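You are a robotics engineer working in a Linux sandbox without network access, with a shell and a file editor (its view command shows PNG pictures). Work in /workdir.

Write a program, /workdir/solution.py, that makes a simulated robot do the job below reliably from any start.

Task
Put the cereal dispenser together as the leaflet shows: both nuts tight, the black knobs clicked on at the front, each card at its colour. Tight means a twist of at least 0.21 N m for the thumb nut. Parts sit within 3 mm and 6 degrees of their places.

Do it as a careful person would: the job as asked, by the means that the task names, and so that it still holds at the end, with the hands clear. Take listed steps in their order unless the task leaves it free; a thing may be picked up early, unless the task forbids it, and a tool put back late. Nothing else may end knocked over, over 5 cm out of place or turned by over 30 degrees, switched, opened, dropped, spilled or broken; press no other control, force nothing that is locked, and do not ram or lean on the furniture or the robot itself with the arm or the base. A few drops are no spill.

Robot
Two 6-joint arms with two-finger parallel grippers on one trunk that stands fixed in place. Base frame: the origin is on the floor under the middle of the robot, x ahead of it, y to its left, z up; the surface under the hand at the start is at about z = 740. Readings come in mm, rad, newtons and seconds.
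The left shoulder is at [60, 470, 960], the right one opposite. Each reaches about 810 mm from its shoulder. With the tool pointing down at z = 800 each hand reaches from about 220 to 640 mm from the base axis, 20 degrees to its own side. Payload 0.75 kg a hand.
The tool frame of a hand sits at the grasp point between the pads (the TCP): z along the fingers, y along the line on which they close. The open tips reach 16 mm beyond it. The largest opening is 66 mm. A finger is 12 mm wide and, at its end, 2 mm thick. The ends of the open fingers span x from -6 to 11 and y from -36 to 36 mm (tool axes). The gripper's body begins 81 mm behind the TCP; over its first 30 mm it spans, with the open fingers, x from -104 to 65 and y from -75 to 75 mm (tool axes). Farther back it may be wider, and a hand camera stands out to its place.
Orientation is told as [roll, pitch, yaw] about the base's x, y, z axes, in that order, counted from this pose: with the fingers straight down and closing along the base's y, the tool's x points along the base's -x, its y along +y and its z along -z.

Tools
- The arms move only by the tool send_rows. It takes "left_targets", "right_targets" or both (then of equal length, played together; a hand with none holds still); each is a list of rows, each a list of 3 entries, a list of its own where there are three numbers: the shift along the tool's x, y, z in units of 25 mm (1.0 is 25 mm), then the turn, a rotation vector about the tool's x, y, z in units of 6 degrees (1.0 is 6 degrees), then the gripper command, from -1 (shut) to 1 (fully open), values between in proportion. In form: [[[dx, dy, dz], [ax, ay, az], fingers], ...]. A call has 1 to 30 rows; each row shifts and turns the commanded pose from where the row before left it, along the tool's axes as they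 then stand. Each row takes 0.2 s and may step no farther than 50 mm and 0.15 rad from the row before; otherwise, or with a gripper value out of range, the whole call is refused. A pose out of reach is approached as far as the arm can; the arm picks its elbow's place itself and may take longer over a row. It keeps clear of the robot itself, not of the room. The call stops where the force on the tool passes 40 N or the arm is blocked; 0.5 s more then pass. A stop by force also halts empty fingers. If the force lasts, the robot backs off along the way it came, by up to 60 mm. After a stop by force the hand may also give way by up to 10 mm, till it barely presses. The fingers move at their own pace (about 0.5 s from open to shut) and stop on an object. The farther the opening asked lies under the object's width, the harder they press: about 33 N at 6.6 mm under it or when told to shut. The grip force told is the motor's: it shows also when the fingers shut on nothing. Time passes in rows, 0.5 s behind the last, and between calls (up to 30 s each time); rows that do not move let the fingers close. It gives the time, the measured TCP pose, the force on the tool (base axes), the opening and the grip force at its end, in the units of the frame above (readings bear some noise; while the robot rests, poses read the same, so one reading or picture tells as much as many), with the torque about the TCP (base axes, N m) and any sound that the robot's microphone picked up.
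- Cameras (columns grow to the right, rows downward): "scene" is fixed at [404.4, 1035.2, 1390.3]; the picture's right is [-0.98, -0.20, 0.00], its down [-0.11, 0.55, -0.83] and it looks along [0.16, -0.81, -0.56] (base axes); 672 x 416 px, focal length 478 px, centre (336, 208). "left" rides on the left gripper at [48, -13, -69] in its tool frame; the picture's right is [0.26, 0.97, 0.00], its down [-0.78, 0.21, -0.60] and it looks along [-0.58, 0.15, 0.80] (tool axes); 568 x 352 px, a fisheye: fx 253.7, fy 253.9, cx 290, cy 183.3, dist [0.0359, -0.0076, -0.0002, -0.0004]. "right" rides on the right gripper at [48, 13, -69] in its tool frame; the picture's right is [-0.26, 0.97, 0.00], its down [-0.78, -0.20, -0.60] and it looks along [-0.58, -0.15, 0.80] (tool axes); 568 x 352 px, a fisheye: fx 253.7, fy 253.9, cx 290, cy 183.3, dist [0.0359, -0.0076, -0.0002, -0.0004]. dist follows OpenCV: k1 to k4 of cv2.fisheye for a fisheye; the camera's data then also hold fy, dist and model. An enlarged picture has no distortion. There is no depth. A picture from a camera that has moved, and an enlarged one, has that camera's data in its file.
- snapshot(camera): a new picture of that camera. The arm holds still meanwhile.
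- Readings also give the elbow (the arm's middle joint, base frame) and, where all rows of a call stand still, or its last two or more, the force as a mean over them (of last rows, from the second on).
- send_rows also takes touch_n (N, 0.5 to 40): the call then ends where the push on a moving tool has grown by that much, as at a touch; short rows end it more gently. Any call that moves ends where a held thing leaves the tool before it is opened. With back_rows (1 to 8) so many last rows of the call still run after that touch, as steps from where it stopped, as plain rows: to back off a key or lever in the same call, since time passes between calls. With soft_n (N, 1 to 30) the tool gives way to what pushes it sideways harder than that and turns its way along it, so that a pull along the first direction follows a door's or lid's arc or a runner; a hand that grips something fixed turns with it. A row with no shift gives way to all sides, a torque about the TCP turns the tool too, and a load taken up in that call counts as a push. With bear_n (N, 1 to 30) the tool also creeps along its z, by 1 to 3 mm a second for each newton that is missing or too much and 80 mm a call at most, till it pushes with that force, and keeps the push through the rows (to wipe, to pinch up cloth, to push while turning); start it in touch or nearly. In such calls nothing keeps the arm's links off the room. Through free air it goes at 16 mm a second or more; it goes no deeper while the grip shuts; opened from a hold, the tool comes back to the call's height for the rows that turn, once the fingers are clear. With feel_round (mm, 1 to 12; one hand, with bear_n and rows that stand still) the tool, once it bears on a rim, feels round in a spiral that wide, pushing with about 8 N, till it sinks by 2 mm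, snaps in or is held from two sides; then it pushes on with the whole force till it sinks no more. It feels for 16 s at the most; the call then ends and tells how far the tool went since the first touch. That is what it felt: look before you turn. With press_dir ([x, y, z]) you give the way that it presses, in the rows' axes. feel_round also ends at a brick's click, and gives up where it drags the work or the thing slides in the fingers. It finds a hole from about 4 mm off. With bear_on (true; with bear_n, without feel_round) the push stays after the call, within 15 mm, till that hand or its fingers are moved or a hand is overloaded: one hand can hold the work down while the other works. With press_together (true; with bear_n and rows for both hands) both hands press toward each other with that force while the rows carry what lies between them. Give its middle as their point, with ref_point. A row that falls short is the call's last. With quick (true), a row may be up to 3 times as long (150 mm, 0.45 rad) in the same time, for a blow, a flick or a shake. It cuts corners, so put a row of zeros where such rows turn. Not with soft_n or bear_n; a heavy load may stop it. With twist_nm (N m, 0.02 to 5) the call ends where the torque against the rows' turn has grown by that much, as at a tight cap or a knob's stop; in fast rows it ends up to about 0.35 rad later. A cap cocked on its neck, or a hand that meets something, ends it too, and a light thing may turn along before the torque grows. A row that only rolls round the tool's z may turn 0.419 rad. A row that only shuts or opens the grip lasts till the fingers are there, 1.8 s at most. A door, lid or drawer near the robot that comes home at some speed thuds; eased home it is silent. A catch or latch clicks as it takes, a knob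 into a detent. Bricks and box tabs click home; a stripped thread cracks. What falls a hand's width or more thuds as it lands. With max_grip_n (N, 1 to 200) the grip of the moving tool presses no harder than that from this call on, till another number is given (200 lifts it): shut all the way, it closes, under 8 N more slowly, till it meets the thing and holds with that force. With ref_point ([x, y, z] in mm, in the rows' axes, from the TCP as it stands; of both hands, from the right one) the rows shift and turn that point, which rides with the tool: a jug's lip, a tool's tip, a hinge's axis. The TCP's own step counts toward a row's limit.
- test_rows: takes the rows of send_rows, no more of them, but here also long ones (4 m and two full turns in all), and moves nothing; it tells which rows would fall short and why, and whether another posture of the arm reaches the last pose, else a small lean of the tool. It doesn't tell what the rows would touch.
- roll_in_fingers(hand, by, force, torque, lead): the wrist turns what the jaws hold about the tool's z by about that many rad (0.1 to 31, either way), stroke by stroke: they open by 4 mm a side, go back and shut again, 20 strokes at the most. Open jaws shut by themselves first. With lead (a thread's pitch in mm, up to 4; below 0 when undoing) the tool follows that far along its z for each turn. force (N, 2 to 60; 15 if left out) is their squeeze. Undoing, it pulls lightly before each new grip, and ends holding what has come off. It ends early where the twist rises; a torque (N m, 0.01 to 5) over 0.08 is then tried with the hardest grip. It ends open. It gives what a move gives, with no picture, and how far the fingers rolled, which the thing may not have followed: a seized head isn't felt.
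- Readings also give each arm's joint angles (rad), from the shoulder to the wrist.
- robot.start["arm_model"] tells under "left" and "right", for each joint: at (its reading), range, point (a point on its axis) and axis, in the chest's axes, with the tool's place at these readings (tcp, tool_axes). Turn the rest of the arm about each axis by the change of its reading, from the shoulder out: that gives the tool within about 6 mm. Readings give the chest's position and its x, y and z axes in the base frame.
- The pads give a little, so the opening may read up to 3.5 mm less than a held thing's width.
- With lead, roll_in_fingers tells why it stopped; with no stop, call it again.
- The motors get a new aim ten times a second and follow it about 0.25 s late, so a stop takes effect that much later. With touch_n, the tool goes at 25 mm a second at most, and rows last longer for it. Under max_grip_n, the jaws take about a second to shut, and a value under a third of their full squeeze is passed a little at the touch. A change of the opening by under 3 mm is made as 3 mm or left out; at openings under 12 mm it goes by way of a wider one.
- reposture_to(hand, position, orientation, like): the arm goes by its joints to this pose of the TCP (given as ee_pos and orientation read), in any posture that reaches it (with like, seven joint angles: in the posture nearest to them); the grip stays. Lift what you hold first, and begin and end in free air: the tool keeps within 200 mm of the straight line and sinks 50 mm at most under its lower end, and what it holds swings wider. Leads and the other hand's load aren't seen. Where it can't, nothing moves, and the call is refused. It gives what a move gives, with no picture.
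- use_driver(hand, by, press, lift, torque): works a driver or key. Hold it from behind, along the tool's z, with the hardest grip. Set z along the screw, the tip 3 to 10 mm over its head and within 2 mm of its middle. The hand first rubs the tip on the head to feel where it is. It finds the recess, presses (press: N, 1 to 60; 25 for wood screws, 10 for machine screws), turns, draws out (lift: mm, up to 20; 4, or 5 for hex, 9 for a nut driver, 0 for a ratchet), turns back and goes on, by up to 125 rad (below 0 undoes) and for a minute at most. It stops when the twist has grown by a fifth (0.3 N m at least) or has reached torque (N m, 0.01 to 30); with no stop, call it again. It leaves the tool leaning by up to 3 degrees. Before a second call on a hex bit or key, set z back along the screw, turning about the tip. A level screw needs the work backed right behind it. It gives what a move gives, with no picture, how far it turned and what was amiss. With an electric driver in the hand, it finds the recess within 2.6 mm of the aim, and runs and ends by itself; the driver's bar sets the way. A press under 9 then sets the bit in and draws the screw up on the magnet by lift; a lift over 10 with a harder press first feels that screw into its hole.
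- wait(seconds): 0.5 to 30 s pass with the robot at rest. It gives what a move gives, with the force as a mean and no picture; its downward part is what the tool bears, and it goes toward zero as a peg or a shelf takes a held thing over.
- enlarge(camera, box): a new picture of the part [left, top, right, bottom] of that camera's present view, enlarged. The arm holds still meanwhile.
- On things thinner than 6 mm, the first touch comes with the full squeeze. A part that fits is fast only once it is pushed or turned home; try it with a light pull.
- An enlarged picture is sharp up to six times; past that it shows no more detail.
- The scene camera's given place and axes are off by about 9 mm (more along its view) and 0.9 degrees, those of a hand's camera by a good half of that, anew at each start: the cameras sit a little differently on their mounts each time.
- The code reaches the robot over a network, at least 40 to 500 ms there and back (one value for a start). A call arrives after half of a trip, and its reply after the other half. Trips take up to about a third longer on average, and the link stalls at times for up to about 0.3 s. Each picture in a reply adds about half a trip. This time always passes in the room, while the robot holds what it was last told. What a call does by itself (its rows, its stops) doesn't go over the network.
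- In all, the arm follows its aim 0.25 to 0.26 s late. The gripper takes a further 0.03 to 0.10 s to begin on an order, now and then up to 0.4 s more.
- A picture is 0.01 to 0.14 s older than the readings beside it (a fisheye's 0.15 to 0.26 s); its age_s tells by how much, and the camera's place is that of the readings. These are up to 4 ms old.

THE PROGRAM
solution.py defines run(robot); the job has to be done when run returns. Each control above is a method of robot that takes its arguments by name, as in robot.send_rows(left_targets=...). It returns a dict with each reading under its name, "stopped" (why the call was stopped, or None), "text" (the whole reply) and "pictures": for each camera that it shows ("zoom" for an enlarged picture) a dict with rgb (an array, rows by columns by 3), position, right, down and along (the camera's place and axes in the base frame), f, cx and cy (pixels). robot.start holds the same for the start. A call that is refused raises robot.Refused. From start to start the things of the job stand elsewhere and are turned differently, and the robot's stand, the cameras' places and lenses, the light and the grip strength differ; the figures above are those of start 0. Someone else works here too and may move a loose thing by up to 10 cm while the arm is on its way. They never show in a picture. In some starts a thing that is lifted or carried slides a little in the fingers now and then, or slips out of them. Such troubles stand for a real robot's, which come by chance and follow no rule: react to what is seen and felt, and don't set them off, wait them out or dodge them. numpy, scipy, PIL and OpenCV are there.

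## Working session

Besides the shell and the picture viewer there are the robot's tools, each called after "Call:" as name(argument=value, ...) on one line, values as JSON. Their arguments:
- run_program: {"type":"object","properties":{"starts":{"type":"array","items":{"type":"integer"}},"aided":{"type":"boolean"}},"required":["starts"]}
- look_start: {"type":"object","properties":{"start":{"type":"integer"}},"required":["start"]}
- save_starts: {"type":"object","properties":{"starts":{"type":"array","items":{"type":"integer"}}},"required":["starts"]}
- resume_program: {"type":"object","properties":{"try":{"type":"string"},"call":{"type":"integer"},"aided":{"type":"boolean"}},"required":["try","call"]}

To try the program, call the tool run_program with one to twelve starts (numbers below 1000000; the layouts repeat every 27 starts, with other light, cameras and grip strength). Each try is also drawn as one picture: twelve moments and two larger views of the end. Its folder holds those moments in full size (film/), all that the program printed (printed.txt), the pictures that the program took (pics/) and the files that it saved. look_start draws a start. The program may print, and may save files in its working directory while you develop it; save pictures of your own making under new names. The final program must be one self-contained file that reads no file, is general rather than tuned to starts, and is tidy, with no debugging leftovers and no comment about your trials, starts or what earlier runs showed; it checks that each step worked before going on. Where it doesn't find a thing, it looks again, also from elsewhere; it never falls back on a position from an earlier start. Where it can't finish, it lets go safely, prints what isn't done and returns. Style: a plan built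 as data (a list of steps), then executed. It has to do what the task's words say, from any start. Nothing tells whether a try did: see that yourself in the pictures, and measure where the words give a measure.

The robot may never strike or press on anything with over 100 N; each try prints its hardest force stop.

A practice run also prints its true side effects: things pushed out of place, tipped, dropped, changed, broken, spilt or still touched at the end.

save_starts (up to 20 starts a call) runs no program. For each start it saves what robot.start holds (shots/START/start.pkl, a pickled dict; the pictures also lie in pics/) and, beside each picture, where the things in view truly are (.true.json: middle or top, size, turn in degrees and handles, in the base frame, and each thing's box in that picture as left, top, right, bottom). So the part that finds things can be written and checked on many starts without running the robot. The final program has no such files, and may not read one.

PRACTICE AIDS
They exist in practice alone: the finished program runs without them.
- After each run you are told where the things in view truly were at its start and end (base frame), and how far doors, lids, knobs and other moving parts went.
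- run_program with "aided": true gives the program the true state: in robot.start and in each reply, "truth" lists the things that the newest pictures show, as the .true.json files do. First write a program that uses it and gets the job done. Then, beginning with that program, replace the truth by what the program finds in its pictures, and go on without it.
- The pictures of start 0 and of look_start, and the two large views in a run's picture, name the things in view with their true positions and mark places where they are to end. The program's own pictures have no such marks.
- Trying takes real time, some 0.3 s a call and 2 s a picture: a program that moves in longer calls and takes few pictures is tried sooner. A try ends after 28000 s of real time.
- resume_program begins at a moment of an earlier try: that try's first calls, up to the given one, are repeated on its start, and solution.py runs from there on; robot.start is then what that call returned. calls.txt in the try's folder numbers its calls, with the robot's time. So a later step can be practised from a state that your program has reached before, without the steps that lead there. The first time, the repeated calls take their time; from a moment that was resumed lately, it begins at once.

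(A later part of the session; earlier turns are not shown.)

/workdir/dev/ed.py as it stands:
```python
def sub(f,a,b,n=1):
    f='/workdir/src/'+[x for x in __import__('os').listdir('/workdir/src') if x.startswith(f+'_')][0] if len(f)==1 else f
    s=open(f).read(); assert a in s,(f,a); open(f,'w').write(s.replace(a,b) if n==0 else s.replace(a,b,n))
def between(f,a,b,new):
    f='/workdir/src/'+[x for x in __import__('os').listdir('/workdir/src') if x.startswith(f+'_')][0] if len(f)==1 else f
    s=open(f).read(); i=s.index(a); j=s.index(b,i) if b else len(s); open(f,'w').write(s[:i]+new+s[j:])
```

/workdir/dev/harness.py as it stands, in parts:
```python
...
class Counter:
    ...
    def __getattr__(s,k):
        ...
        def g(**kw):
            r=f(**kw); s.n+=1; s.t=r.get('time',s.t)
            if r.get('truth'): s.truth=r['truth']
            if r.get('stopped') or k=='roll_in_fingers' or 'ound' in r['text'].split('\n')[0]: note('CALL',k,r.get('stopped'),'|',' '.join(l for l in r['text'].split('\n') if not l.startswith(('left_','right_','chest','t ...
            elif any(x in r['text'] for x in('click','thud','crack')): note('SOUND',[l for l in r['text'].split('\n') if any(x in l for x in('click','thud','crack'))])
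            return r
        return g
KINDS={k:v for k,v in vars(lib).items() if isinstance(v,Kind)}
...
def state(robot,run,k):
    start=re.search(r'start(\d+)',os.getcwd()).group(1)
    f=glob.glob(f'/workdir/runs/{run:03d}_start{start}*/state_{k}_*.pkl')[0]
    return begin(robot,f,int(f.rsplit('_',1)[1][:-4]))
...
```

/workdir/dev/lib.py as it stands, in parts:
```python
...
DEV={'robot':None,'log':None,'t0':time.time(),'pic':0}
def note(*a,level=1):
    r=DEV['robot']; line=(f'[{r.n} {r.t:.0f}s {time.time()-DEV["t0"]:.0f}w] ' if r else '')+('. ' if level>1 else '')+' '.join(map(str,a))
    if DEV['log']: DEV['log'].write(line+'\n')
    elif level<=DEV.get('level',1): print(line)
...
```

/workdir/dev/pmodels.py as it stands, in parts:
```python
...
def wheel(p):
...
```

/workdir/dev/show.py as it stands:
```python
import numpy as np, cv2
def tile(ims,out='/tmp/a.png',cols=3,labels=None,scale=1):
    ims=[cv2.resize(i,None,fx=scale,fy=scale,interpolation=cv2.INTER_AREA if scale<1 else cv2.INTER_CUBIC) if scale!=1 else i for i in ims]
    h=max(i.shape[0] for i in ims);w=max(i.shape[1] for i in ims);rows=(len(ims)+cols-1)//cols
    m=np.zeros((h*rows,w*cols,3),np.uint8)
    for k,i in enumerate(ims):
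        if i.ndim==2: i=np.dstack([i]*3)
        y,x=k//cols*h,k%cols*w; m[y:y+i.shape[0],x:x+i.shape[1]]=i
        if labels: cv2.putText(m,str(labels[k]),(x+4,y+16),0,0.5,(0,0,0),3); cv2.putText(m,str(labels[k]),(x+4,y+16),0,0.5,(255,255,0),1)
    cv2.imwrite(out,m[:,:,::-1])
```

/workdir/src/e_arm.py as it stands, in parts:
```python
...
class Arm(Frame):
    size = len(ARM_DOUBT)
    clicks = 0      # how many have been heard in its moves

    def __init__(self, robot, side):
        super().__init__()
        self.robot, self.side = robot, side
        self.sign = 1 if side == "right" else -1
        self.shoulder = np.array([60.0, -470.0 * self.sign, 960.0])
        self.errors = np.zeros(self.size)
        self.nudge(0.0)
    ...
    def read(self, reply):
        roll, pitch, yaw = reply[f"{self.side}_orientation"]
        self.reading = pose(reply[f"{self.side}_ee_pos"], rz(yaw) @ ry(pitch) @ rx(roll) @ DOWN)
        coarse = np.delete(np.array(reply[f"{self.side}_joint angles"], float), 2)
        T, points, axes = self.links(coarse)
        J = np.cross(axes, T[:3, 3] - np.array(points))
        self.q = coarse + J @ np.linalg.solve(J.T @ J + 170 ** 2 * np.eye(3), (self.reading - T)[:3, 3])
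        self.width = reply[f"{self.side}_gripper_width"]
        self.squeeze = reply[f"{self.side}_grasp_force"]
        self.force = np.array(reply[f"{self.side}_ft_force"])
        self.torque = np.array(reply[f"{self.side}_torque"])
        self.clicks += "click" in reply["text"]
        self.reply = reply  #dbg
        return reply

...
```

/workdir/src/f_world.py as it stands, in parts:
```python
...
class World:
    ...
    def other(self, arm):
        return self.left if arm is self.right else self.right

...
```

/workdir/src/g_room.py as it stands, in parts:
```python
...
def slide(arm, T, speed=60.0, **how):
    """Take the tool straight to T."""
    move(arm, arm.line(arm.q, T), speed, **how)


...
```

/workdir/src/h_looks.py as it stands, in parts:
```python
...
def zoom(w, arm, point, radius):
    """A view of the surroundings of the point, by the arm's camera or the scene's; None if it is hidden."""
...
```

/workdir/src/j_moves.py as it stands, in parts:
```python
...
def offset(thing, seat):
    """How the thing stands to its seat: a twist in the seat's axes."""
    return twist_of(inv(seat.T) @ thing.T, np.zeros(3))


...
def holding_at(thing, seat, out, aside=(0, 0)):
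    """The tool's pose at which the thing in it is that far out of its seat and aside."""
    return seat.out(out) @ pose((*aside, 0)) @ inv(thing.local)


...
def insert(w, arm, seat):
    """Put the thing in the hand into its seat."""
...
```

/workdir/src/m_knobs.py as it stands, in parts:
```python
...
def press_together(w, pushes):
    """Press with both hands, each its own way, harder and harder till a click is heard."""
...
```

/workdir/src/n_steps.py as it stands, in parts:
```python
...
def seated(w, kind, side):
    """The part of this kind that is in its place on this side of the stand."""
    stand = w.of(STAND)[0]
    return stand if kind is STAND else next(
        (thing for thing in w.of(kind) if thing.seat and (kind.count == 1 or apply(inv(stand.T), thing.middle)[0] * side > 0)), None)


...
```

```bash
cd /workdir; cat > dev/tr <<'E'
#!/bin/bash
sed -E "s/\('cereal |\('paddle |\('wheel /(/g; s/\.0([],])/\1/g; s/', / /g"
E
chmod +x dev/tr; W=420 dev/sl 028_start36 838 2000 | dev/tr | cut -c1-330; ls runs/028_start36
```

```text
[838 0s] ways knob 2 (0.5, 'right 15, ([415., 57.])) None
[849 1276s] gripped knob right tilt 15 miss 1.9 width 31.4 of 32.4 30.0
[851 1277s] in hand knob [1.3 0.2 -0.3 -0. -0.3 -0.1] [0.61]
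[858 1296s] in hand knob [1. 0.1 0.6 -0.9 -0.5 0.5] [0.75 0.71 0.58]
[858 1296s] check fit knob [1.55 1.39 34.91 0.99 -0.24 -0.69]
[862 1298s] in hand knob [1. 0.1 0.6 -0.6 -0.2 0.7] [0.74 0.71 0.58]
[862 1298s] check fit knob [-0.31 -0.22 24.91 -0.5 -0.24 -0.44]
[866 1304s] before [0. 0.] [0.48 -2.08 19.43 0.04 0.05 -0.63]
[867 1306s] sink 12.4 [-0.08 -0.54 14.27 0.05 -0.32 0.18] [-4.7 -11. 4.9]
[868 1307s] sink 7.3 [1.39 0.29 9.14 0.08 -0.35 0.1 ] [-5.6 -14. 4.7]
[869 1308s] sink 2.1 [2.67 -0.83 4.67 -0.01 -0.42 0.08] [-5.9 -12.3 5.3]
[870 1310s] sink -2.3 [3.38 -1.4 2.28 0.03 -0.45 0.07] [-9.7 -15.7 6.5]
[871 1311s] sink -3 [2.91 -0.32 2.43 -0.19 -0.63 -0.06] [-4.2 1.5 6.1]
[872 1313s] sink -3 [2.81 0.02 2.27 -0.27 -0.71 0.47] [-11.5 -12.9 6.7]
[875 1313s] in hand knob [0.8 -0. 0.3 -0.5 2.4 0.9] [0.75 0.58 0.56]
[875 1313s] check fit knob [1.78 -0.42 2.34 -2.19 0.93 -0. ]
[875 1313s] truth (stand [422, -2, 806], -90, 0, [740, 873]) (chute [443, 57, 876], -91, 1, [833, 918]) (wheel [435, 57, 889], -92, 91, [863, 915]) (chute [443, -60, 875], -90, 0, [833, 917]) (wheel [432, -61, 888], -90, 90, [864, 912]) (knob [467, 206, 751], 4, 0, [740, 762])
[882 1324s] truth (stand [422, -2, 806], -90, 0, [740, 873]) (chute [444, 57, 876], -90, 3, [833, 920]) (wheel [435, 58, 890], -92, 91, [863, 916]) (chute [443, -60, 875], -90, 0, [833, 917]) (wheel [432, -60, 888], -90, 90, [864, 912]) (knob [467, 206, 751], 4, 0, [740, 762]) (kno
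[883 1325s] press right dq [0. -0. -3. 1. 0. 0.] aim [-7. -13. -0. 6. -0. 1.] dx [-0.1 0.6 0.8] F [-3.3 1.5 0.2] left dq [0. -0. 1. 0. -0. -3.] aim [9. -16. 2. -5. 4. 5.] dx [-0.1 -0.1 -0.1] F [9. -2.7 -2. ]
[885 1325s] truth (stand [422, -2, 806], -90, 0, [740, 873]) (chute [444, 57, 876], -90, 3, [833, 920]) (wheel [435, 58, 890], -92, 91, [863, 916]) (chute [443, -60, 875], -90, 0, [833, 917]) (wheel [432, -60, 888], -90, 90, [864, 912]) (knob [467, 206, 751], 4, 0, [740, 762]) (kno
[886 1326s] press right dq [1. -1. 4. -7. -0. 2.] aim [-17. -12. -6. 14. 1. -1.] dx [-0.5 0.3 0.2] F [-5.5 9.6 -0.6] left dq [2. 0. 1. 2. -0. -2.] aim [15. -16. 3. -7. 7. 5.] dx [-0.7 -0.8 -0. ] F [13.1 -1.9 -1.8]
[888 1326s] truth (stand [422, -2, 806], -90, 0, [740, 873]) (chute [443, 57, 876], -91, 2, [833, 919]) (wheel [435, 58, 889], -92, 92, [863, 916]) (chute [443, -60, 875], -90, 0, [833, 917]) (wheel [432, -60, 888], -90, 90, [864, 912]) (knob [467, 206, 751], 4, 0, [740, 762]) (kno
[889 1328s] press right dq [0. -1. 4. -6. 0. 2.] aim [-27. -12. -8. 17. 1. -2.] dx [-0.5 0.1 -0. ] F [-9.5 6.1 -1. ] left dq [2. -0. -0. 0. 0. 5.] aim [22. -15. 4. -7. 10. -1.] dx [-1. -1.1 0.1] F [-2.5 4.3 -2.1]
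[891 1328s] truth (stand [422, -2, 806], -90, 0, [740, 873]) (chute [443, 57, 876], -91, 2, [833, 919]) (wheel [435, 58, 889], -92, 92, [863, 916]) (chute [443, -60, 875], -90, 0, [833, 917]) (wheel [432, -60, 888], -90, 90, [864, 912]) (knob [467, 206, 751], 4, 0, [740, 762]) (kno
[892 1329s] press right dq [-1. -0. 0. 1. 0. -3.] aim [-36. -12. -7. 13. 2. 2.] dx [0.3 -0.4 -0.1] F [-12.5 -7. 1.4] left dq [3. -1. -0. -0. 1. 5.] aim [29. -14. 5. -7. 12. -4.] dx [-1.2 -1.2 0.5] F [0.8 4.4 -1.8]
[894 1329s] truth (stand [422, -2, 806], -90, 0, [740, 873]) (chute [443, 56, 876], -91, 1, [833, 919]) (wheel [435, 57, 889], -92, 93, [862, 916]) (chute [443, -60, 875], -90, 0, [833, 917]) (wheel [432, -60, 888], -90, 90, [864, 912]) (knob [467, 206, 751], 4, 0, [740, 762]) (kno
[895 1330s] press right dq [-1. -0. -2. 5. -0. -7.] aim [-46. -12. -6. 9. 3. 7.] dx [0.4 -0.3 -0. ] F [-17.6 -9.4 0.8] left dq [3. -1. 1. 2. 1. 0.] aim [37. -14. 6. -10. 14. -2.] dx [-1.4 -1.4 0.7] F [18.6 -2.3 -1.2]
[897 1330s] truth (stand [422, -2, 806], -90, 0, [740, 873]) (chute [443, 56, 876], -91, 1, [833, 919]) (wheel [435, 57, 889], -92, 93, [862, 916]) (chute [443, -60, 875], -90, 0, [833, 917]) (wheel [432, -60, 888], -90, 90, [864, 912]) (knob [467, 206, 751], 4, 0, [740, 762]) (kno
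[898 1331s] press right dq [-1. -0. -1. 5. -0. 5.] aim [-56. -12. -6. 6. 4. -0.] dx [0.3 -0.4 -0.1] F [-17.5 7.6 -1.2] left dq [3. -1. 3. 4. -1. -2.] aim [44. -13. 4. -13. 18. 0.] dx [-1.5 -1.7 0.3] F [21. -1.4 -2.2]
[900 1331s] truth (stand [422, -2, 806], -90, 0, [740, 873]) (chute [443, 56, 876], -91, 1, [833, 918]) (wheel [435, 57, 889], -93, 92, [862, 916]) (chute [443, -60, 875], -90, 0, [833, 917]) (wheel [432, -60, 888], -90, 90, [864, 912]) (knob [467, 206, 751], 4, 0, [740, 762]) (kno
[901 1333s] press right dq [-1. -0. -1. 3. -2. 2.] aim [-65. -12. -6. 5. 7. -0.] dx [0.4 -0.1 -0. ] F [-21.7 -0.6 0.1] left dq [4. -1. 3. 4. -2. 0.] aim [51. -12. 4. -16. 23. -0.] dx [-1.5 -1.9 0.2] F [15.4 1.5 -0.8]
[903 1333s] truth (stand [422, -2, 806], -90, 0, [740, 873]) (chute [443, 56, 876], -91, 1, [833, 918]) (wheel [434, 57, 889], -93, 92, [862, 916]) (chute [443, -60, 875], -90, 0, [833, 917]) (wheel [432, -60, 888], -90, 90, [864, 912]) (knob [467, 206, 751], 4, 0, [740, 762]) (kno
[904 1334s] press right dq [-1. -0. -2. 3. -2. 2.] aim [-75. -12. -5. 4. 9. -2.] dx [0.4 0.2 0.2] F [-25.5 -5.6 -0.2] left dq [6. -1. -0. 0. -2. 0.] aim [57. -11. 6. -15. 26. -1.] dx [-1.9 -2.6 0.5] F [8.5 6.6 -1.8]
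[906 1334s] truth (stand [422, -2, 806], -90, 0, [740, 873]) (chute [443, 56, 876], -92, 1, [833, 918]) (wheel [434, 57, 889], -93, 93, [863, 916]) (chute [443, -60, 875], -90, 0, [833, 917]) (wheel [432, -60, 888], -90, 90, [864, 912]) (knob [467, 206, 751], 4, 0, [740, 762]) (kno
[907 1335s] press right dq [-1. -0. -2. 3. -2. 0.] aim [-85. -11. -4. 2. 11. -1.] dx [0.4 0.2 0.1] F [-23.7 2.3 -2.6] left dq [6. -1. -0. 0. -1. 0.] aim [64. -10. 7. -15. 30. -1.] dx [-2.1 -2.7 0.5] F [11.4 7. -0.2]
[909 1335s] truth (stand [422, -2, 806], -90, 0, [740, 873]) (chute [443, 56, 876], -92, 1, [833, 918]) (wheel [434, 57, 889], -94, 93, [863, 916]) (chute [443, -60, 875], -90, 0, [833, 917]) (wheel [432, -60, 888], -90, 90, [864, 912]) (knob [467, 206, 751], 4, 0, [740, 762]) (kno
[910 1336s] press right dq [-1. -0. -0. 1. -2. 0.] aim [-95. -12. -5. 2. 13. -1.] dx [0.3 -0. -0.3] F [-24.4 9.5 -2.1] left dq [7. -1. -4. -3. 1. 0.] aim [71. -10. 13. -13. 31. -1.] dx [-2.3 -3. 1.1] F [7.8 9.7 -0.6]
[912 1336s] truth (stand [422, -2, 806], -90, 0, [740, 873]) (chute [443, 56, 876], -92, 1, [833, 918]) (wheel [434, 56, 889], -94, 93, [862, 916]) (chute [443, -60, 875], -90, 0, [833, 917]) (wheel [432, -60, 888], -90, 90, [864, 912]) (knob [467, 206, 751], 4, 0, [740, 762]) (kno
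[913 1338s] press right dq [-0. -0. 2. -0. -2. 0.] aim [-106. -11. -7. 3. 15. -1.] dx [-0.1 -0.1 -0.5] F [-28.5 6.5 -1.4] left dq [7. -1. -4. -2. 5. 4.] aim [79. -9. 17. -13. 29. -5.] dx [-2.9 -2.8 1.8] F [10.5 9.3 -0.4]
[915 1338s] truth (stand [422, -2, 806], -90, 0, [740, 873]) (chute [442, 56, 876], -92, 2, [833, 919]) (wheel [433, 56, 889], -94, 94, [862, 917]) (chute [443, -60, 875], -90, 0, [833, 917]) (wheel [432, -60, 888], -90, 90, [864, 912]) (knob [467, 206, 751], 4, 0, [740, 762]) (kno
[916 1339s] CALL send_rows stopped in row 2 (left hand): the force on the tool passed its limit at 40 N (the readings are from after the stop); the commanded pose is now the measured one | left joints allow a turn about the tool's z of: [3.142, -2.793] right joints allow a turn about the tool's z of: [3.142, -2.793] stops so far
[916 1339s] press right dq [-1. -1. 4. -0. -1. -2.] aim [0. 0. 0. 0. 0. 0.] dx [0.3 -1. -0.6] F [-1.7 -7.4 1.5] left dq [8. -2. -4. 0. 0. 4.] aim [0. 0. 0. 0. 0. 0.] dx [-2.3 -3.6 2.2] F [2.1 -2.7 -0.8]
[918 1339s] truth (stand [422, -2, 806], -90, 0, [740, 873]) (chute [442, 56, 876], -91, 2, [833, 919]) (wheel [433, 57, 889], -92, 93, [863, 915]) (chute [443, -60, 875], -90, 0, [833, 917]) (wheel [432, -60, 888], -90, 90, [864, 912]) (knob [467, 206, 751], 4, 0, [740, 762]) (kno
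[919 1341s] clicked False
[921 1341s] truth (stand [422, -2, 806], -90, 0, [740, 873]) (chute [442, 56, 876], -91, 2, [833, 919]) (wheel [433, 57, 889], -92, 93, [863, 915]) (chute [443, -60, 875], -90, 0, [833, 917]) (wheel [432, -60, 888], -90, 90, [864, 912]) (knob [467, 206, 751], 4, 0, [740, 762]) (kno
[924 1344s] truth (stand [422, -2, 806], -90, 0, [740, 873]) (chute [442, 56, 876], -91, 2, [833, 919]) (wheel [433, 57, 889], -92, 93, [863, 915]) (chute [443, -60, 875], -90, 0, [833, 917]) (wheel [432, -60, 888], -90, 90, [864, 912]) (knob [467, 206, 751], 4, 0, [740, 762]) (kno
calls.txt
case_0842.pkl
case_0851.pkl
case_0858.pkl
case_0862.pkl
case_0875.pkl
case_0878.pkl
film
film.png
log.txt
moves.pkl
pics
printed.txt
solution.py
state_50_875.pkl
state_51_882.pkl
v0842_knob.jpg
v0851_knob.jpg
v0858_stand.jpg
v0862_stand.jpg
v0875_stand.jpg
v0878_stand.jpg
v0882_press.jpg
v0885_press.jpg
v0888_press.jpg
v0891_press.jpg
v0894_press.jpg
v0897_press.jpg
v0900_press.jpg
v0903_press.jpg
v0906_press.jpg
v0909_press.jpg
v0912_press.jpg
v0915_press.jpg
v0918_press.jpg
v0921_press.jpg
v0924_press.jpg
```

```bash
cd /workdir; python3 - <<'E'
import sys; sys.path.insert(0,'/workdir/dev')
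import cv2,glob
from show import tile
fs=sorted(glob.glob('/workdir/runs/028_start36/pics/*zoom.png')); print([f[-12:-9] for f in fs])
sel=[f for f in fs if f[-12:-9] in('873','874','875','881','882','914','915','923','924')]
tile([cv2.resize((255*(cv2.imread(f)[:,:,::-1]/255.)**.7).astype('uint8'),(520,330)) for f in sel],'/tmp/a.png',3,[f[-12:-9] for f in sel])
E
grep -h truth runs/028_start36/log.txt | sed -E 's/.*\(.wheel knob., \[467[^)]*\)//' | cut -c1-100
```

```text
['896', '900', '909', '915', '916', '917', '919', '920', '921', '933', '934', '937', '941', '944', '947', '950', '953', '956', '959', '962', '965', '968', '971', '974', '977', '980', '983']

 ('wheel knob', [397.0, 59.0, 888.0], 87.0, 92, [865.0, 912.0])
 ('wheel knob', [397.0, 59.0, 889.0], 87.0, 92, [865.0, 912.0])
 ('wheel knob', [396.0, 59.0, 888.0], 87.0, 93, [865.0, 911.0])
 ('wheel knob', [396.0, 59.0, 888.0], 87.0, 93, [864.0, 911.0])
 ('wheel knob', [397.0, 58.0, 887.0], 87.0, 93, [864.0, 911.0])
 ('wheel knob', [397.0, 58.0, 888.0], 86.0, 93, [864.0, 911.0])
 ('wheel knob', [397.0, 58.0, 887.0], 86.0, 93, [864.0, 911.0])
 ('wheel knob', [397.0, 58.0, 887.0], 86.0, 93, [864.0, 911.0])
 ('wheel knob', [397.0, 58.0, 888.0], 86.0, 93, [864.0, 911.0])
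 ('wheel knob', [397.0, 58.0, 887.0], 85.0, 93, [864.0, 911.0])
 ('wheel knob', [396.0, 58.0, 887.0], 85.0, 93, [864.0, 910.0])
 ('wheel knob', [396.0, 58.0, 887.0], 85.0, 94, [863.0, 910.0])
 ('wheel knob', [396.0, 58.0, 887.0], 87.0, 93, [864.0, 910.0])
 ('wheel knob', [395.0, 58.0, 887.0], 87.0, 93, [864.0, 910.0])
 ('wheel knob', [395.0, 58.0, 887.0], 87.0, 93, [864.0, 910.0])
```

View /tmp/a.png

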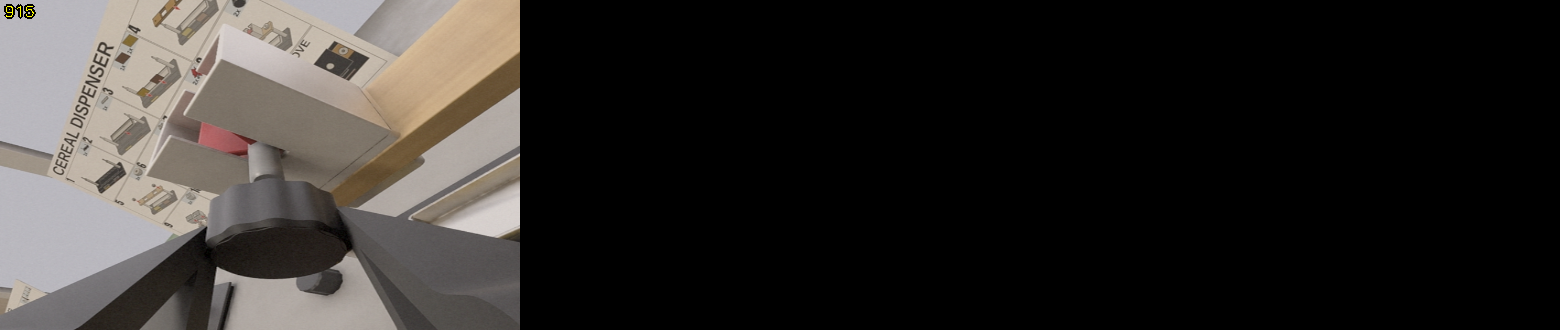

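```bash
cd /workdir; python3 - <<'E'
import sys; sys.path.insert(0,'/workdir/dev')
import cv2,glob
from show import tile
fs=sorted(glob.glob('/workdir/runs/028_start36/pics/9*.png')); print([f.split('/')[-1][:-4] for f in fs])
sel=[f for f in fs if f.split('/')[-1][:3] in('933','934','935','940','941','973','974','982','983')]
tile([cv2.resize((255*(cv2.imread(f)[:,:,::-1]/255.)**.7).astype('uint8'),(560,350)) for f in sel],'/tmp/a.png',3,[f.split('/')[-1][:3] for f in sel])
E
```

```text
['900_zoom', '909_zoom', '915_zoom', '916_zoom', '917_zoom', '919_zoom', '920_zoom', '921_zoom', '932_right', '933_zoom', '934_zoom', '936_left', '937_zoom', '940_left', '941_zoom', '943_left', '944_zoom', '946_left', '947_zoom', '949_left', '950_zoom', '952_left', '953_zoom', '955_left', '956_zoom', '958_left', '959_zoom', '961_left', '962_zoom', '964_left', '965_zoom', '967_left', '968_zoom', '970_left', '971_zoom', '973_left', '974_zoom', '976_left', '977_zoom', '979_left', '980_zoom', '982_left', '983_zoom']
```

View /tmp/a.png

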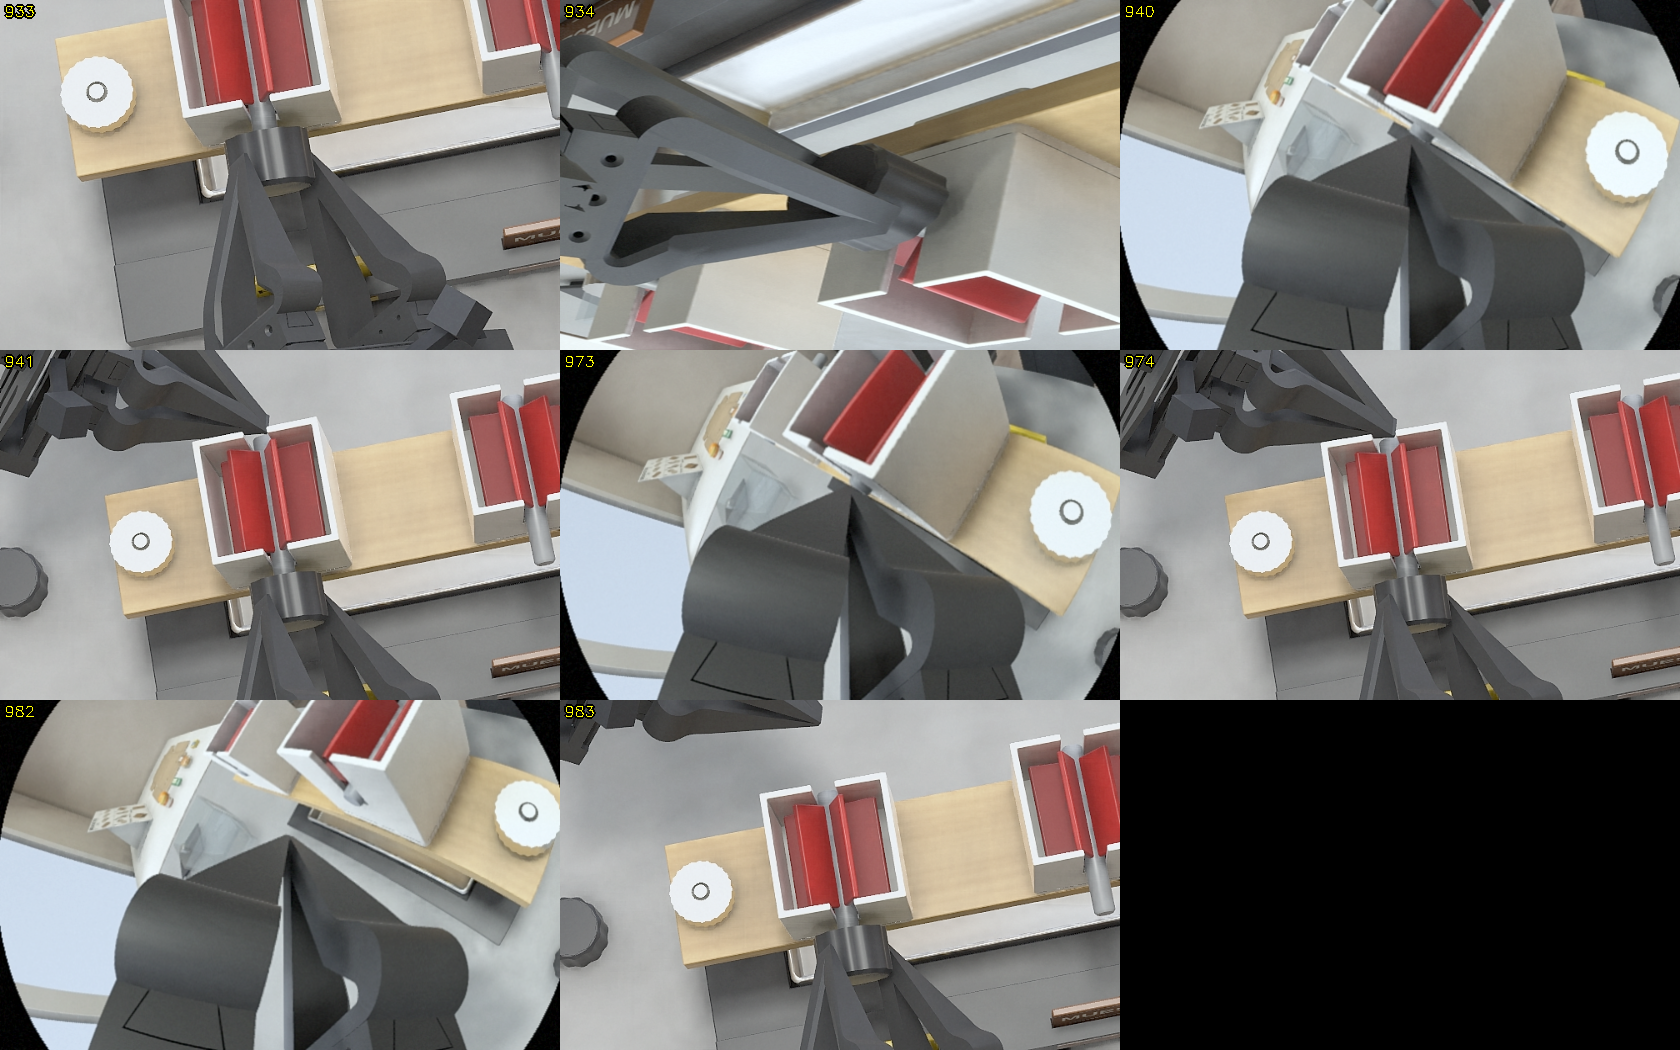

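```bash
cd /workdir; python3 - <<'E'
import sys; sys.path.insert(0,'/workdir/dev')
from ed import sub
sub('/workdir/dev/harness.py',"            if r.get('truth'): s.truth=r['truth']\n","            if r.get('truth'): s.truth=r['truth']\n            if k in('send_rows','wait'): open('texts.txt','a').write(f'{s.n} '+' | '.join(l for l in r['text'].split('\\n') if not l.startswith(('left_','right_','chest','time','left joints','right joints')))+' '+str([x for x in r if not x.startswith(('left_','right_','chest','time','left ','right ','text','stopped','pictures','truth'))])+'\\n')\n")
E
cat > solution.py <<'E'
import sys
sys.path.insert(0,'/workdir/dev')
from harness import *
def run(robot):
    w=state(robot,28,51)
    try:
        side=LEFT; arm,seat=w.exp; helper=w.other(arm); wheel=seated(w,WHEEL,side); knob=arm.held
        def each():
            zoom(w,None,wheel.middle,70); note('T',*[(t['name'][-5:],t['centre'],t['yaw'],t['tilt']) for t in w.robot.truth if any(n in t['name'] for n in('chute','paddle','knob')) and 30<t['centre'][1]<90],(offset(knob,seat)*F).round(1),arm.force)
        def pull():
            for out in (3,6,9,12):
                slide(arm,holding_at(knob,seat,out),25,learn=False); each()
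            for out in (6,2,-1,-3):
                slide(arm,holding_at(knob,seat,out),25,learn=False); each()
        each(); pull()
        lib.DEV['each']=each
        note('clicked',press_together(w,{arm:seat.inward,helper:-seat.inward})); each()
        pull()
    except Exception: note('ERROR',traceback.format_exc())
E
```

```text
(no output)
```

Call:
resume_program(try="028_start36", call=882, aided=true)

```text
start 36: the program ran to its end; ended at 1361 s after 57 calls; force stops 0; side effects: cd knob1 is still touched; picture: runs/029_start36/film.png
truly, at the start (base frame, mm): cereal stand middle [622.0, -99.0, 806.0], turned -178.0 degrees; crumb pan middle [305.0, -14.0, 749.0], turned -90.0 degrees; bridge board middle [405.0, 11.0, 746.0], turned -91.0 degrees; cereal chute middle [390.0, 280.0, 782.0], turned 176.0 degrees; paddle wheel middle [339.0, 207.0, 760.0], turned -93.0 degrees; cereal hopper middle [570.0, 158.0, 789.0], turned 148.0 degrees; hopper lid middle [527.0, 431.0, 756.0], turned 159.0 degrees; cereal chute middle [477.0, -527.0, 782.0], turned -20.0 degrees; paddle wheel middle [364.0, -238.0, 760.0], turned -79.0 degrees; cereal hopper middle [557.0, -245.0, 789.0], turned 177.0 degrees; hopper lid middle [635.0, -431.0, 756.0], turned 159.0 degrees; name card middle [323.0, -357.0, 766.0], turned -83.0 degrees; name card middle [371.0, -351.0, 766.0], turned -83.0 degrees; thumb nut middle [316.0, 130.0, 747.0], turned -99.0 degrees; wheel knob middle [467.0, 206.0, 751.0], turned 4.0 degrees; thumb nut middle [367.0, -167.0, 747.0], turned -27.0 degrees
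truly, at the end (base frame, mm): cereal stand middle [422.0, -2.0, 806.0], turned -90.0 degrees; crumb pan middle [441.0, -3.0, 756.0], turned 90.0 degrees; bridge board middle [443.0, -2.0, 851.0], turned 90.0 degrees; cereal chute middle [444.0, 57.0, 876.0], turned -90.0 degrees; paddle wheel middle [435.0, 58.0, 890.0], turned -92.0 degrees; cereal hopper middle [271.0, 327.0, 789.0], turned -180.0 degrees; hopper lid middle [527.0, 431.0, 756.0], turned 159.0 degrees; cereal chute middle [443.0, -60.0, 875.0], turned -90.0 degrees; paddle wheel middle [432.0, -60.0, 888.0], turned -90.0 degrees; cereal hopper middle [557.0, -245.0, 789.0], turned 177.0 degrees; hopper lid middle [635.0, -431.0, 756.0], turned 159.0 degrees; name card middle [369.0, 57.0, 769.0], turned -90.0 degrees; name card middle [368.0, -59.0, 769.0], turned -91.0 degrees; thumb nut middle [443.0, 123.0, 864.0], turned -82.0 degrees; wheel knob middle [467.0, 206.0, 751.0], turned 4.0 degrees; thumb nut middle [441.0, -127.0, 864.0], turned -93.0 degrees
```

```bash
cd /workdir; W=420 dev/sl 029_start36 882 2000 | dev/tr | sed -E "s/\('//g" | cut -c1-230; cut -c1-250 runs/029_start36/texts.txt | head -40
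```

```text
[883 0s] T chute [444, 57, 876], -90, 3) wheel [435, 58, 890], -92, 91) [1.7 -0.4 2.3 -2.2 1. 0. ] [-11.5 -12.9 6.7]
[885 1326s] T chute [443, 56, 875], -92, 0) wheel [435, 56, 888], -92, 91) [0.5 0. 3.7 -0.3 -0.2 0.2] [4. 14. -7.3]
[887 1327s] T chute [442, 56, 875], -90, 0) wheel [433, 56, 889], -91, 93) [-0.6 0.7 7.1 0.1 -0.2 0.2] [4.3 12.3 -8.2]
[889 1328s] T chute [442, 56, 875], -90, 0) wheel [434, 56, 888], -91, 90) [0.1 -0.3 9.4 -0.1 -0.1 -0.3] [-1.3 -8. 5. ]
[891 1330s] T chute [442, 56, 875], -90, 0) wheel [433, 56, 889], -92, 93) [0.2 0.7 12.3 -0.2 -0.1 0.3] [-1.9 -12.7 4.3]
[893 1331s] T chute [443, 56, 875], -91, 0) wheel [434, 56, 888], -92, 91) [1.3 -0. 7.2 -0.3 -0.3 0.3] [-5.5 -14.3 4.9]
[895 1333s] T chute [443, 56, 875], -91, 0) wheel [434, 56, 888], -92, 91) [1.2 0.1 4.4 -0.1 -0.3 0.1] [-6.7 -13.7 5.9]
[897 1334s] T chute [443, 57, 876], -91, 2) wheel [435, 58, 889], -92, 91) [2.8 -0.8 3.5 -0.1 -0.4 -0. ] [-9.1 -16.4 6.4]
[899 1336s] T chute [443, 58, 877], -91, 5) wheel [435, 59, 891], -93, 92) [4.1 -1.7 3. -0.1 -0.5 -0.1] [-10.2 -16.4 6.7]
[900 1337s] press right dq [-0. -0. -0. -0. -0. -3.] aim [-6. -13. -3. 7. 0. 4.] dx [0.1 0.1 0.1] F [-4.2 2.2 -0.2] left dq [1. -3. 5. 2. -2. -3.] aim [8. -13. -2. -6. 6. 5.] dx [-0.5 -0.4 0.5] F [13.8 -4.5 -1.2]
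[901 1337s] T chute [443, 58, 877], -91, 5) wheel [435, 59, 891], -93, 92) [4.2 -1.8 3. -0.2 -0.5 0.1] [-4.2 2.2 -0.2]
[902 1338s] press right dq [0. -0. -0. -0. -0. 0.] aim [-17. -13. -3. 7. 1. 3.] dx [-0. 0.2 0.2] F [-6.1 -2.1 0.9] left dq [1. -3. 5. 2. -2. 2.] aim [15. -11. -4. -8. 10. 1.] dx [-0.7 -0.6 0.5] F [-3.8 5.3 -1.5]
[903 1338s] T chute [443, 58, 877], -91, 5) wheel [435, 59, 891], -93, 92) [4.3 -1.9 3.1 -0.1 -0.5 -0.1] [-6.1 -2.1 0.9]
[904 1339s] press right dq [-0. -0. -1. -0. -0. 0.] aim [-26. -13. -3. 7. 2. 3.] dx [0.1 0.2 0.3] F [-10.4 -2.7 1.1] left dq [1. -3. 5. 2. -2. 2.] aim [23. -9. -5. -10. 14. 0.] dx [-0.7 -0.6 0.6] F [-9.6 8.1 -0.7]
[905 1339s] T chute [443, 58, 877], -91, 5) wheel [435, 59, 891], -93, 92) [4.3 -2. 3. -0.2 -0.5 -0.1] [-10.4 -2.7 1.1]
[906 1340s] press right dq [-0. -0. -1. -0. -0. 0.] aim [-36. -13. -3. 7. 4. 3.] dx [0.1 0.2 0.3] F [-11.8 4.1 -0.4] left dq [3. -3. 1. -3. -0. 0.] aim [30. -7. -3. -6. 17. 1.] dx [-1. -0.8 0.8] F [8.5 2.7 -1.1]
[907 1340s] T chute [443, 58, 877], -91, 5) wheel [435, 59, 891], -93, 92) [4.3 -2. 3. -0.2 -0.5 -0.1] [-11.8 4.1 -0.4]
[908 1341s] press right dq [-0. -0. -0. -1. -2. 2.] aim [-46. -12. -3. 8. 6. 1.] dx [0.2 0.4 0.2] F [-14.2 7.7 -0.4] left dq [4. -4. -4. -7. 1. -2.] aim [36. -4. 3. -1. 18. 3.] dx [-1. -1.4 2.2] F [6.2 5.7 0.8]
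[909 1341s] T chute [443, 58, 878], -91, 5) wheel [435, 59, 891], -93, 92) [4.5 -1.9 2.9 -0.1 -0.6 -0.2] [-14.2 7.7 -0.4]
[910 1342s] press right dq [-2. 0. -0. -1. -2. -3.] aim [-54. -13. -4. 9. 8. 5.] dx [1.1 -0.3 -0.1] F [-19.7 -3.4 -0.2] left dq [5. -1. -10. -7. 5. 7.] aim [43. -4. 12. 2. 17. -5.] dx [-1.3 -1.9 2.5] F [-9.1 12.5 -1. ]
[911 1342s] T chute [443, 57, 877], -91, 4) wheel [434, 59, 891], -93, 93) [3.8 -1.6 2. -0.2 -0.5 0.1] [-19.7 -3.4 -0.2]
[912 1343s] press right dq [-2. 0. 0. 2. -2. -3.] aim [-64. -13. -4. 6. 11. 6.] dx [1. -0.6 -0.6] F [-22.2 0.1 -1.2] left dq [4. -2. 0. 4. 1. 2.] aim [51. -3. 9. -4. 20. -4.] dx [-1.8 -2.3 1.7] F [12.3 4.8 -0.2]
[913 1343s] T chute [443, 57, 877], -92, 3) wheel [434, 58, 890], -93, 93) [3.5 -1. 2.1 -0. -0.4 0.1] [-22.2 0.1 -1.2]
[914 1344s] press right dq [-2. 0. 0. 2. -2. 4.] aim [-74. -13. -5. 5. 13. 1.] dx [1. -0.6 -0.6] F [-20.9 7.1 -0.9] left dq [5. -2. 0. 2. 0. 2.] aim [58. -1. 10. -5. 23. -6.] dx [-2. -2.5 1.6] F [17.2 4.6 1.5]
[915 1344s] T chute [443, 57, 877], -92, 3) wheel [434, 58, 890], -93, 93) [3.5 -1. 2.1 0.1 -0.3 -0.3] [-20.9 7.1 -0.9]
[916 1345s] press right dq [-2. 0. 1. 2. -2. 4.] aim [-84. -14. -6. 4. 15. -1.] dx [0.9 -0.8 -1.2] F [-23.1 8.1 -3.3] left dq [7. -0. -7. -2. 3. 2.] aim [63. -1. 19. -3. 24. -7.] dx [-2.3 -3.4 2.2] F [1.5 12.2 0.4]
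[917 1345s] T chute [443, 56, 877], -92, 2) wheel [434, 57, 890], -94, 93) [3.2 -0.4 2.2 0.1 -0.3 -0.2] [-23.1 8.1 -3.3]
[918 1346s] press right dq [-2. 0. 3. 2. -2. 2.] aim [-94. -14. -9. 2. 17. -2.] dx [0.7 -1.1 -1.7] F [-24.6 11.9 -3.1] left dq [8. 0. -6. 2. 3. 4.] aim [70. -1. 23. -6. 25. -10.] dx [-2.7 -4. 2.1] F [3. 12.2 1.4]
[919 1346s] T chute [442, 56, 876], -92, 2) wheel [434, 57, 890], -94, 94) [2.9 0.1 2.3 0.1 -0.4 -0. ] [-24.6 11.9 -3.1]
[920 1347s] press right dq [-2. 1. 3. 2. -2. -1.] aim [-104. -14. -11. 1. 19. 0.] dx [0.8 -1.2 -1.7] F [-30.1 -3. -2. ] left dq [8. 0. -3. 4. 2. 0.] aim [78. -1. 25. -10. 27. -8.] dx [-3. -4.1 1.6] F [36.9 -0.8 2.9]
[921 1347s] T chute [442, 56, 876], -92, 2) wheel [433, 57, 890], -94, 94) [2.9 0.1 2.3 0. -0.4 0.2] [-30.1 -3. -2. ]
[922 1350s] clicked False
[923 1350s] T chute [443, 56, 876], -92, 1) wheel [434, 57, 889], -93, 93) [1.9 0.8 1.6 -0.1 -0.4 0.2] [1.7 7.8 -1.9]
[925 1351s] T chute [442, 54, 877], -91, 3) wheel [433, 54, 890], -93, 93) [-0.7 -0.7 2.9 0. -0.4 -0. ] [6.4 15.8 -6.9]
[927 1352s] T chute [442, 55, 877], -91, 4) wheel [430, 55, 890], -93, 93) [0.6 0.1 5.8 -0.1 -0.3 0.2] [-1.2 -13.4 5.6]
[929 1354s] T chute [441, 55, 878], -91, 4) wheel [429, 54, 890], -93, 93) [-0.7 -0.6 6.5 0.1 -0.2 0.3] [9.3 16.4 -8.6]
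[931 1355s] T chute [441, 54, 878], -90, 5) wheel [429, 53, 890], -92, 94) [-2.7 0.1 7.5 -0.4 -0.2 0.6] [7.9 7.6 2.8]
[933 1357s] T chute [442, 56, 876], -91, 1) wheel [431, 56, 889], -92, 94) [0.2 0.9 4.7 0.2 -0.1 0.3] [-4.1 -13.5 6.1]
[935 1358s] T chute [444, 56, 875], -90, 1) wheel [434, 57, 889], -92, 94) [0.8 0.7 2.1 -0.2 -0.3 -0. ] [-6.4 -15.2 5.7]
[937 1359s] T chute [444, 57, 876], -90, 2) wheel [434, 58, 890], -92, 94) [1.9 0.5 1.5 -0. -0.4 0.1] [-6.1 -11.6 5.4]
[939 1361s] T chute [444, 57, 876], -90, 2) wheel [435, 58, 890], -92, 94) [2.4 0.1 1.2 0.2 -0.3 -0.1] [-9.9 -17.9 6.4]
884  []
886  []
888  []
890  []
892  []
894  []
896  []
898  []
900  []
902  []
904  []
906  []
908  []
910 heard: snap ['heard']
912  []
914  []
916  []
918  []
920  []
922  []
924  []
926  []
928  []
930  []
932  []
934  []
936  []
938  []
```

```bash
cd /workdir; python3 - <<'E'
import sys; sys.path.insert(0,'/workdir/dev')
from ed import sub,between
sub('/workdir/dev/harness.py',"            if k in('send_rows','wait'): open('texts.txt','a').write(f'{s.n} '+' | '.join(l for l in r['text'].split('\\n') if not l.startswith(('left_','right_','chest','time','left joints','right joints')))+' '+str([x for x in r if not x.startswith(('left_','right_','chest','time','left ','right ','text','stopped','pictures','truth'))])+'\\n')\n","")
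between('/workdir/dev/harness.py',"            elif any(x in r['text']","            return r","            if r.get('heard'): note('SOUND',k,repr(r['heard']))\n")
sub('e','''    clicks = 0      # how many have been heard in its moves''','''    snaps = 0       # how many have been heard in its moves''')
sub('e','''        self.clicks += "click" in reply["text"]''','''        self.snaps += any(sound in str(reply.get("heard")) for sound in ("snap", "click"))''')
E
grep -h "placed\|check fit" runs/026*/log.txt | grep placed | sed -E 's/ +/ /g; s/^\[[^]]*\] //' | sort | cut -c1-90; grep -h "steady" runs/026*/log.txt | awk '{print $6,$7,$8}' | awk '$3>100{n[$1]++; if($2<0.4)b[$1]++; if($2<0.25)c[$1]++} END{for(k in n)print k,n[k],b[k],c[k]}'
```

```text
placed bridge [ 0.27 -0.63 0.03 -0.17 0.02 0.1 ] [0.74]
placed bridge [ 0.56 -0.44 -0.09 0.02 -0. -0.17] [0.75]
placed bridge [ 0.58 0.58 0.26 -0.07 0. -0.06] [0.8]
placed bridge [-1.05 -0.51 0.27 -0.01 -0.08 0.04] [0.76]
placed bridge [0.65 0.4 0.39 0.16 0.01 0.14] [0.71]
placed card [ 0.02 -0.32 -0.09 0.04 -0.15 0.25] [0.67]
placed card [ 0.05 -0.31 0.56 0.06 0.11 0.21] [0.64]
placed card [ 0.4 -0.21 -0.84 -0.73 0.15 -0.01] [0.61]
placed card [ 0.41 -0.08 -0.59 -0.34 -0.03 -0.22] [0.63]
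placed card [-0.24 0.1 -0.4 0.31 0.03 -0.06] [0.65]
placed card [-0.32 0.07 -0.12 0.01 0.25 0.03] [0.63]
placed card [-0.35 -0.18 -0.06 -0.54 -0.08 -0.19] [0.66]
placed card [-0.44 -0.03 0.12 -0.43 0.01 0.1 ] [0.68]
placed card [-0.49 -0.48 -0.29 -0.35 0.05 0.05] [0.69]
placed card [-0.6 -0.05 0.34 0.06 0.06 0.3 ] [0.67]
placed card [-0.99 -0.21 -0.13 -0.6 0.96 0.12] [0.61]
placed chute [ 0.53 0.04 -0.16 -0.28 -0.1 -0.02] [0.66]
placed chute [ 0.65 -0.05 -0.14 0.3 -0.22 -0.15] [0.65]
placed chute [ 0.67 0.01 -0.14 0.09 -0.04 -0.06] [0.63]
placed chute [ 1.55 0.76 -0.96 -0.36 0.12 0.08] [0.64]
placed chute [-0.08 -0.47 -0.13 0.01 -0.19 -0.1 ] [0.65]
placed chute [-0.44 -0.56 0.11 0.05 -0.1 0.07] [0.63]
placed chute [-0.52 -0.61 -0.01 0.27 -0.05 0.11] [0.63]
placed chute [-0.82 -0.05 0.28 0.3 0.12 -0.18] [0.65]
placed chute [-1.03 0.14 -0.15 0.09 0.04 -0.14] [0.64]
placed chute [-1.06 -0.8 -0.17 0. 0.03 -0.29] [0.67]
placed hopper [ 0. 0. 0. -0. 0. -0.] [0.14]
placed hopper [ 1.28 0.87 0.41 0.55 -0.21 -0.26] [0.44]
placed hopper [ 1.67 0.15 -0.9 -0.37 -0.52 -0.1 ] [0.42]
placed hopper [-0. -0. 0. 0. 0. -0.] [0.1]
placed lid [-0.53 -0.25 0.76 -0.32 -0.08 0.23] [0.67]
placed nut [-0.18 0.73 1.33 -0.46 -0.98 0.36] [0.62]
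placed nut [-0.52 -0.53 1.64 -0.14 -0.98 1.68] [0.64]
placed nut [-0.55 0.6 0.89 0.33 -0.73 0.48] [0.58]
placed nut [-0.73 0.51 0.49 0.01 -0.78 0.25] [0.62]
placed nut [-1.04 0.41 1.33 -0.68 -0.77 -3.05] [0.65]
placed nut [-1.08 0.19 1.73 -0.69 -0.5 -0.83] [0.61]
placed nut [-1.14 0.07 1.12 0.36 -0.68 -0.35] [0.63]
placed nut [-1.14 0.16 1.16 0.53 -0.85 -0.06] [0.6]
placed nut [-1.34 0.17 1.28 -0.74 -0.51 -0.13] [0.63]
placed nut [-1.6 0.75 2.02 -0.98 -0.28 0.17] [0.58]
placed pan [ 1.45 -0.37 0.43 -0.68 -0.6 0.19] [0.73]
placed pan [-0.35 0.57 0.11 -0.09 -0.04 0.42] [0.71]
placed pan [-0.96 0.62 -0.36 0.67 -0. -0.12] [0.52]
placed pan [-1.15 1.46 0.65 -0.28 -0.04 -0.28] [0.68]
placed pan [-1.64 1.71 0.81 -0.04 -0.15 0.18] [0.64]
placed pan [1.54 0.18 0.27 0.02 0.03 0.43] [0.71]
placed wheel [ 0. -0. 0. -0. 0. 0.] [0.08]
placed wheel [ 0. -0. 0. 0. -0. -0.] [0.09]
placed wheel [ 0. -0. 0. 0. -0. -0.] [0.12]
placed wheel [-0. -0. -0. -0. -0. -0.] [0.08]
placed wheel [-0. -0. 0. 0. 0. 0.] [0.12]
placed wheel [-0. 0. 0. -0. -0. -0.] [0.07]
placed wheel [-0.46 -0.45 0.75 0.69 3.97 -0.59] [0.48]
stand 6 1 1
wheel 41  
chute 12  
lid 25  
knob 6  
bridge 3  
rack 9  
```

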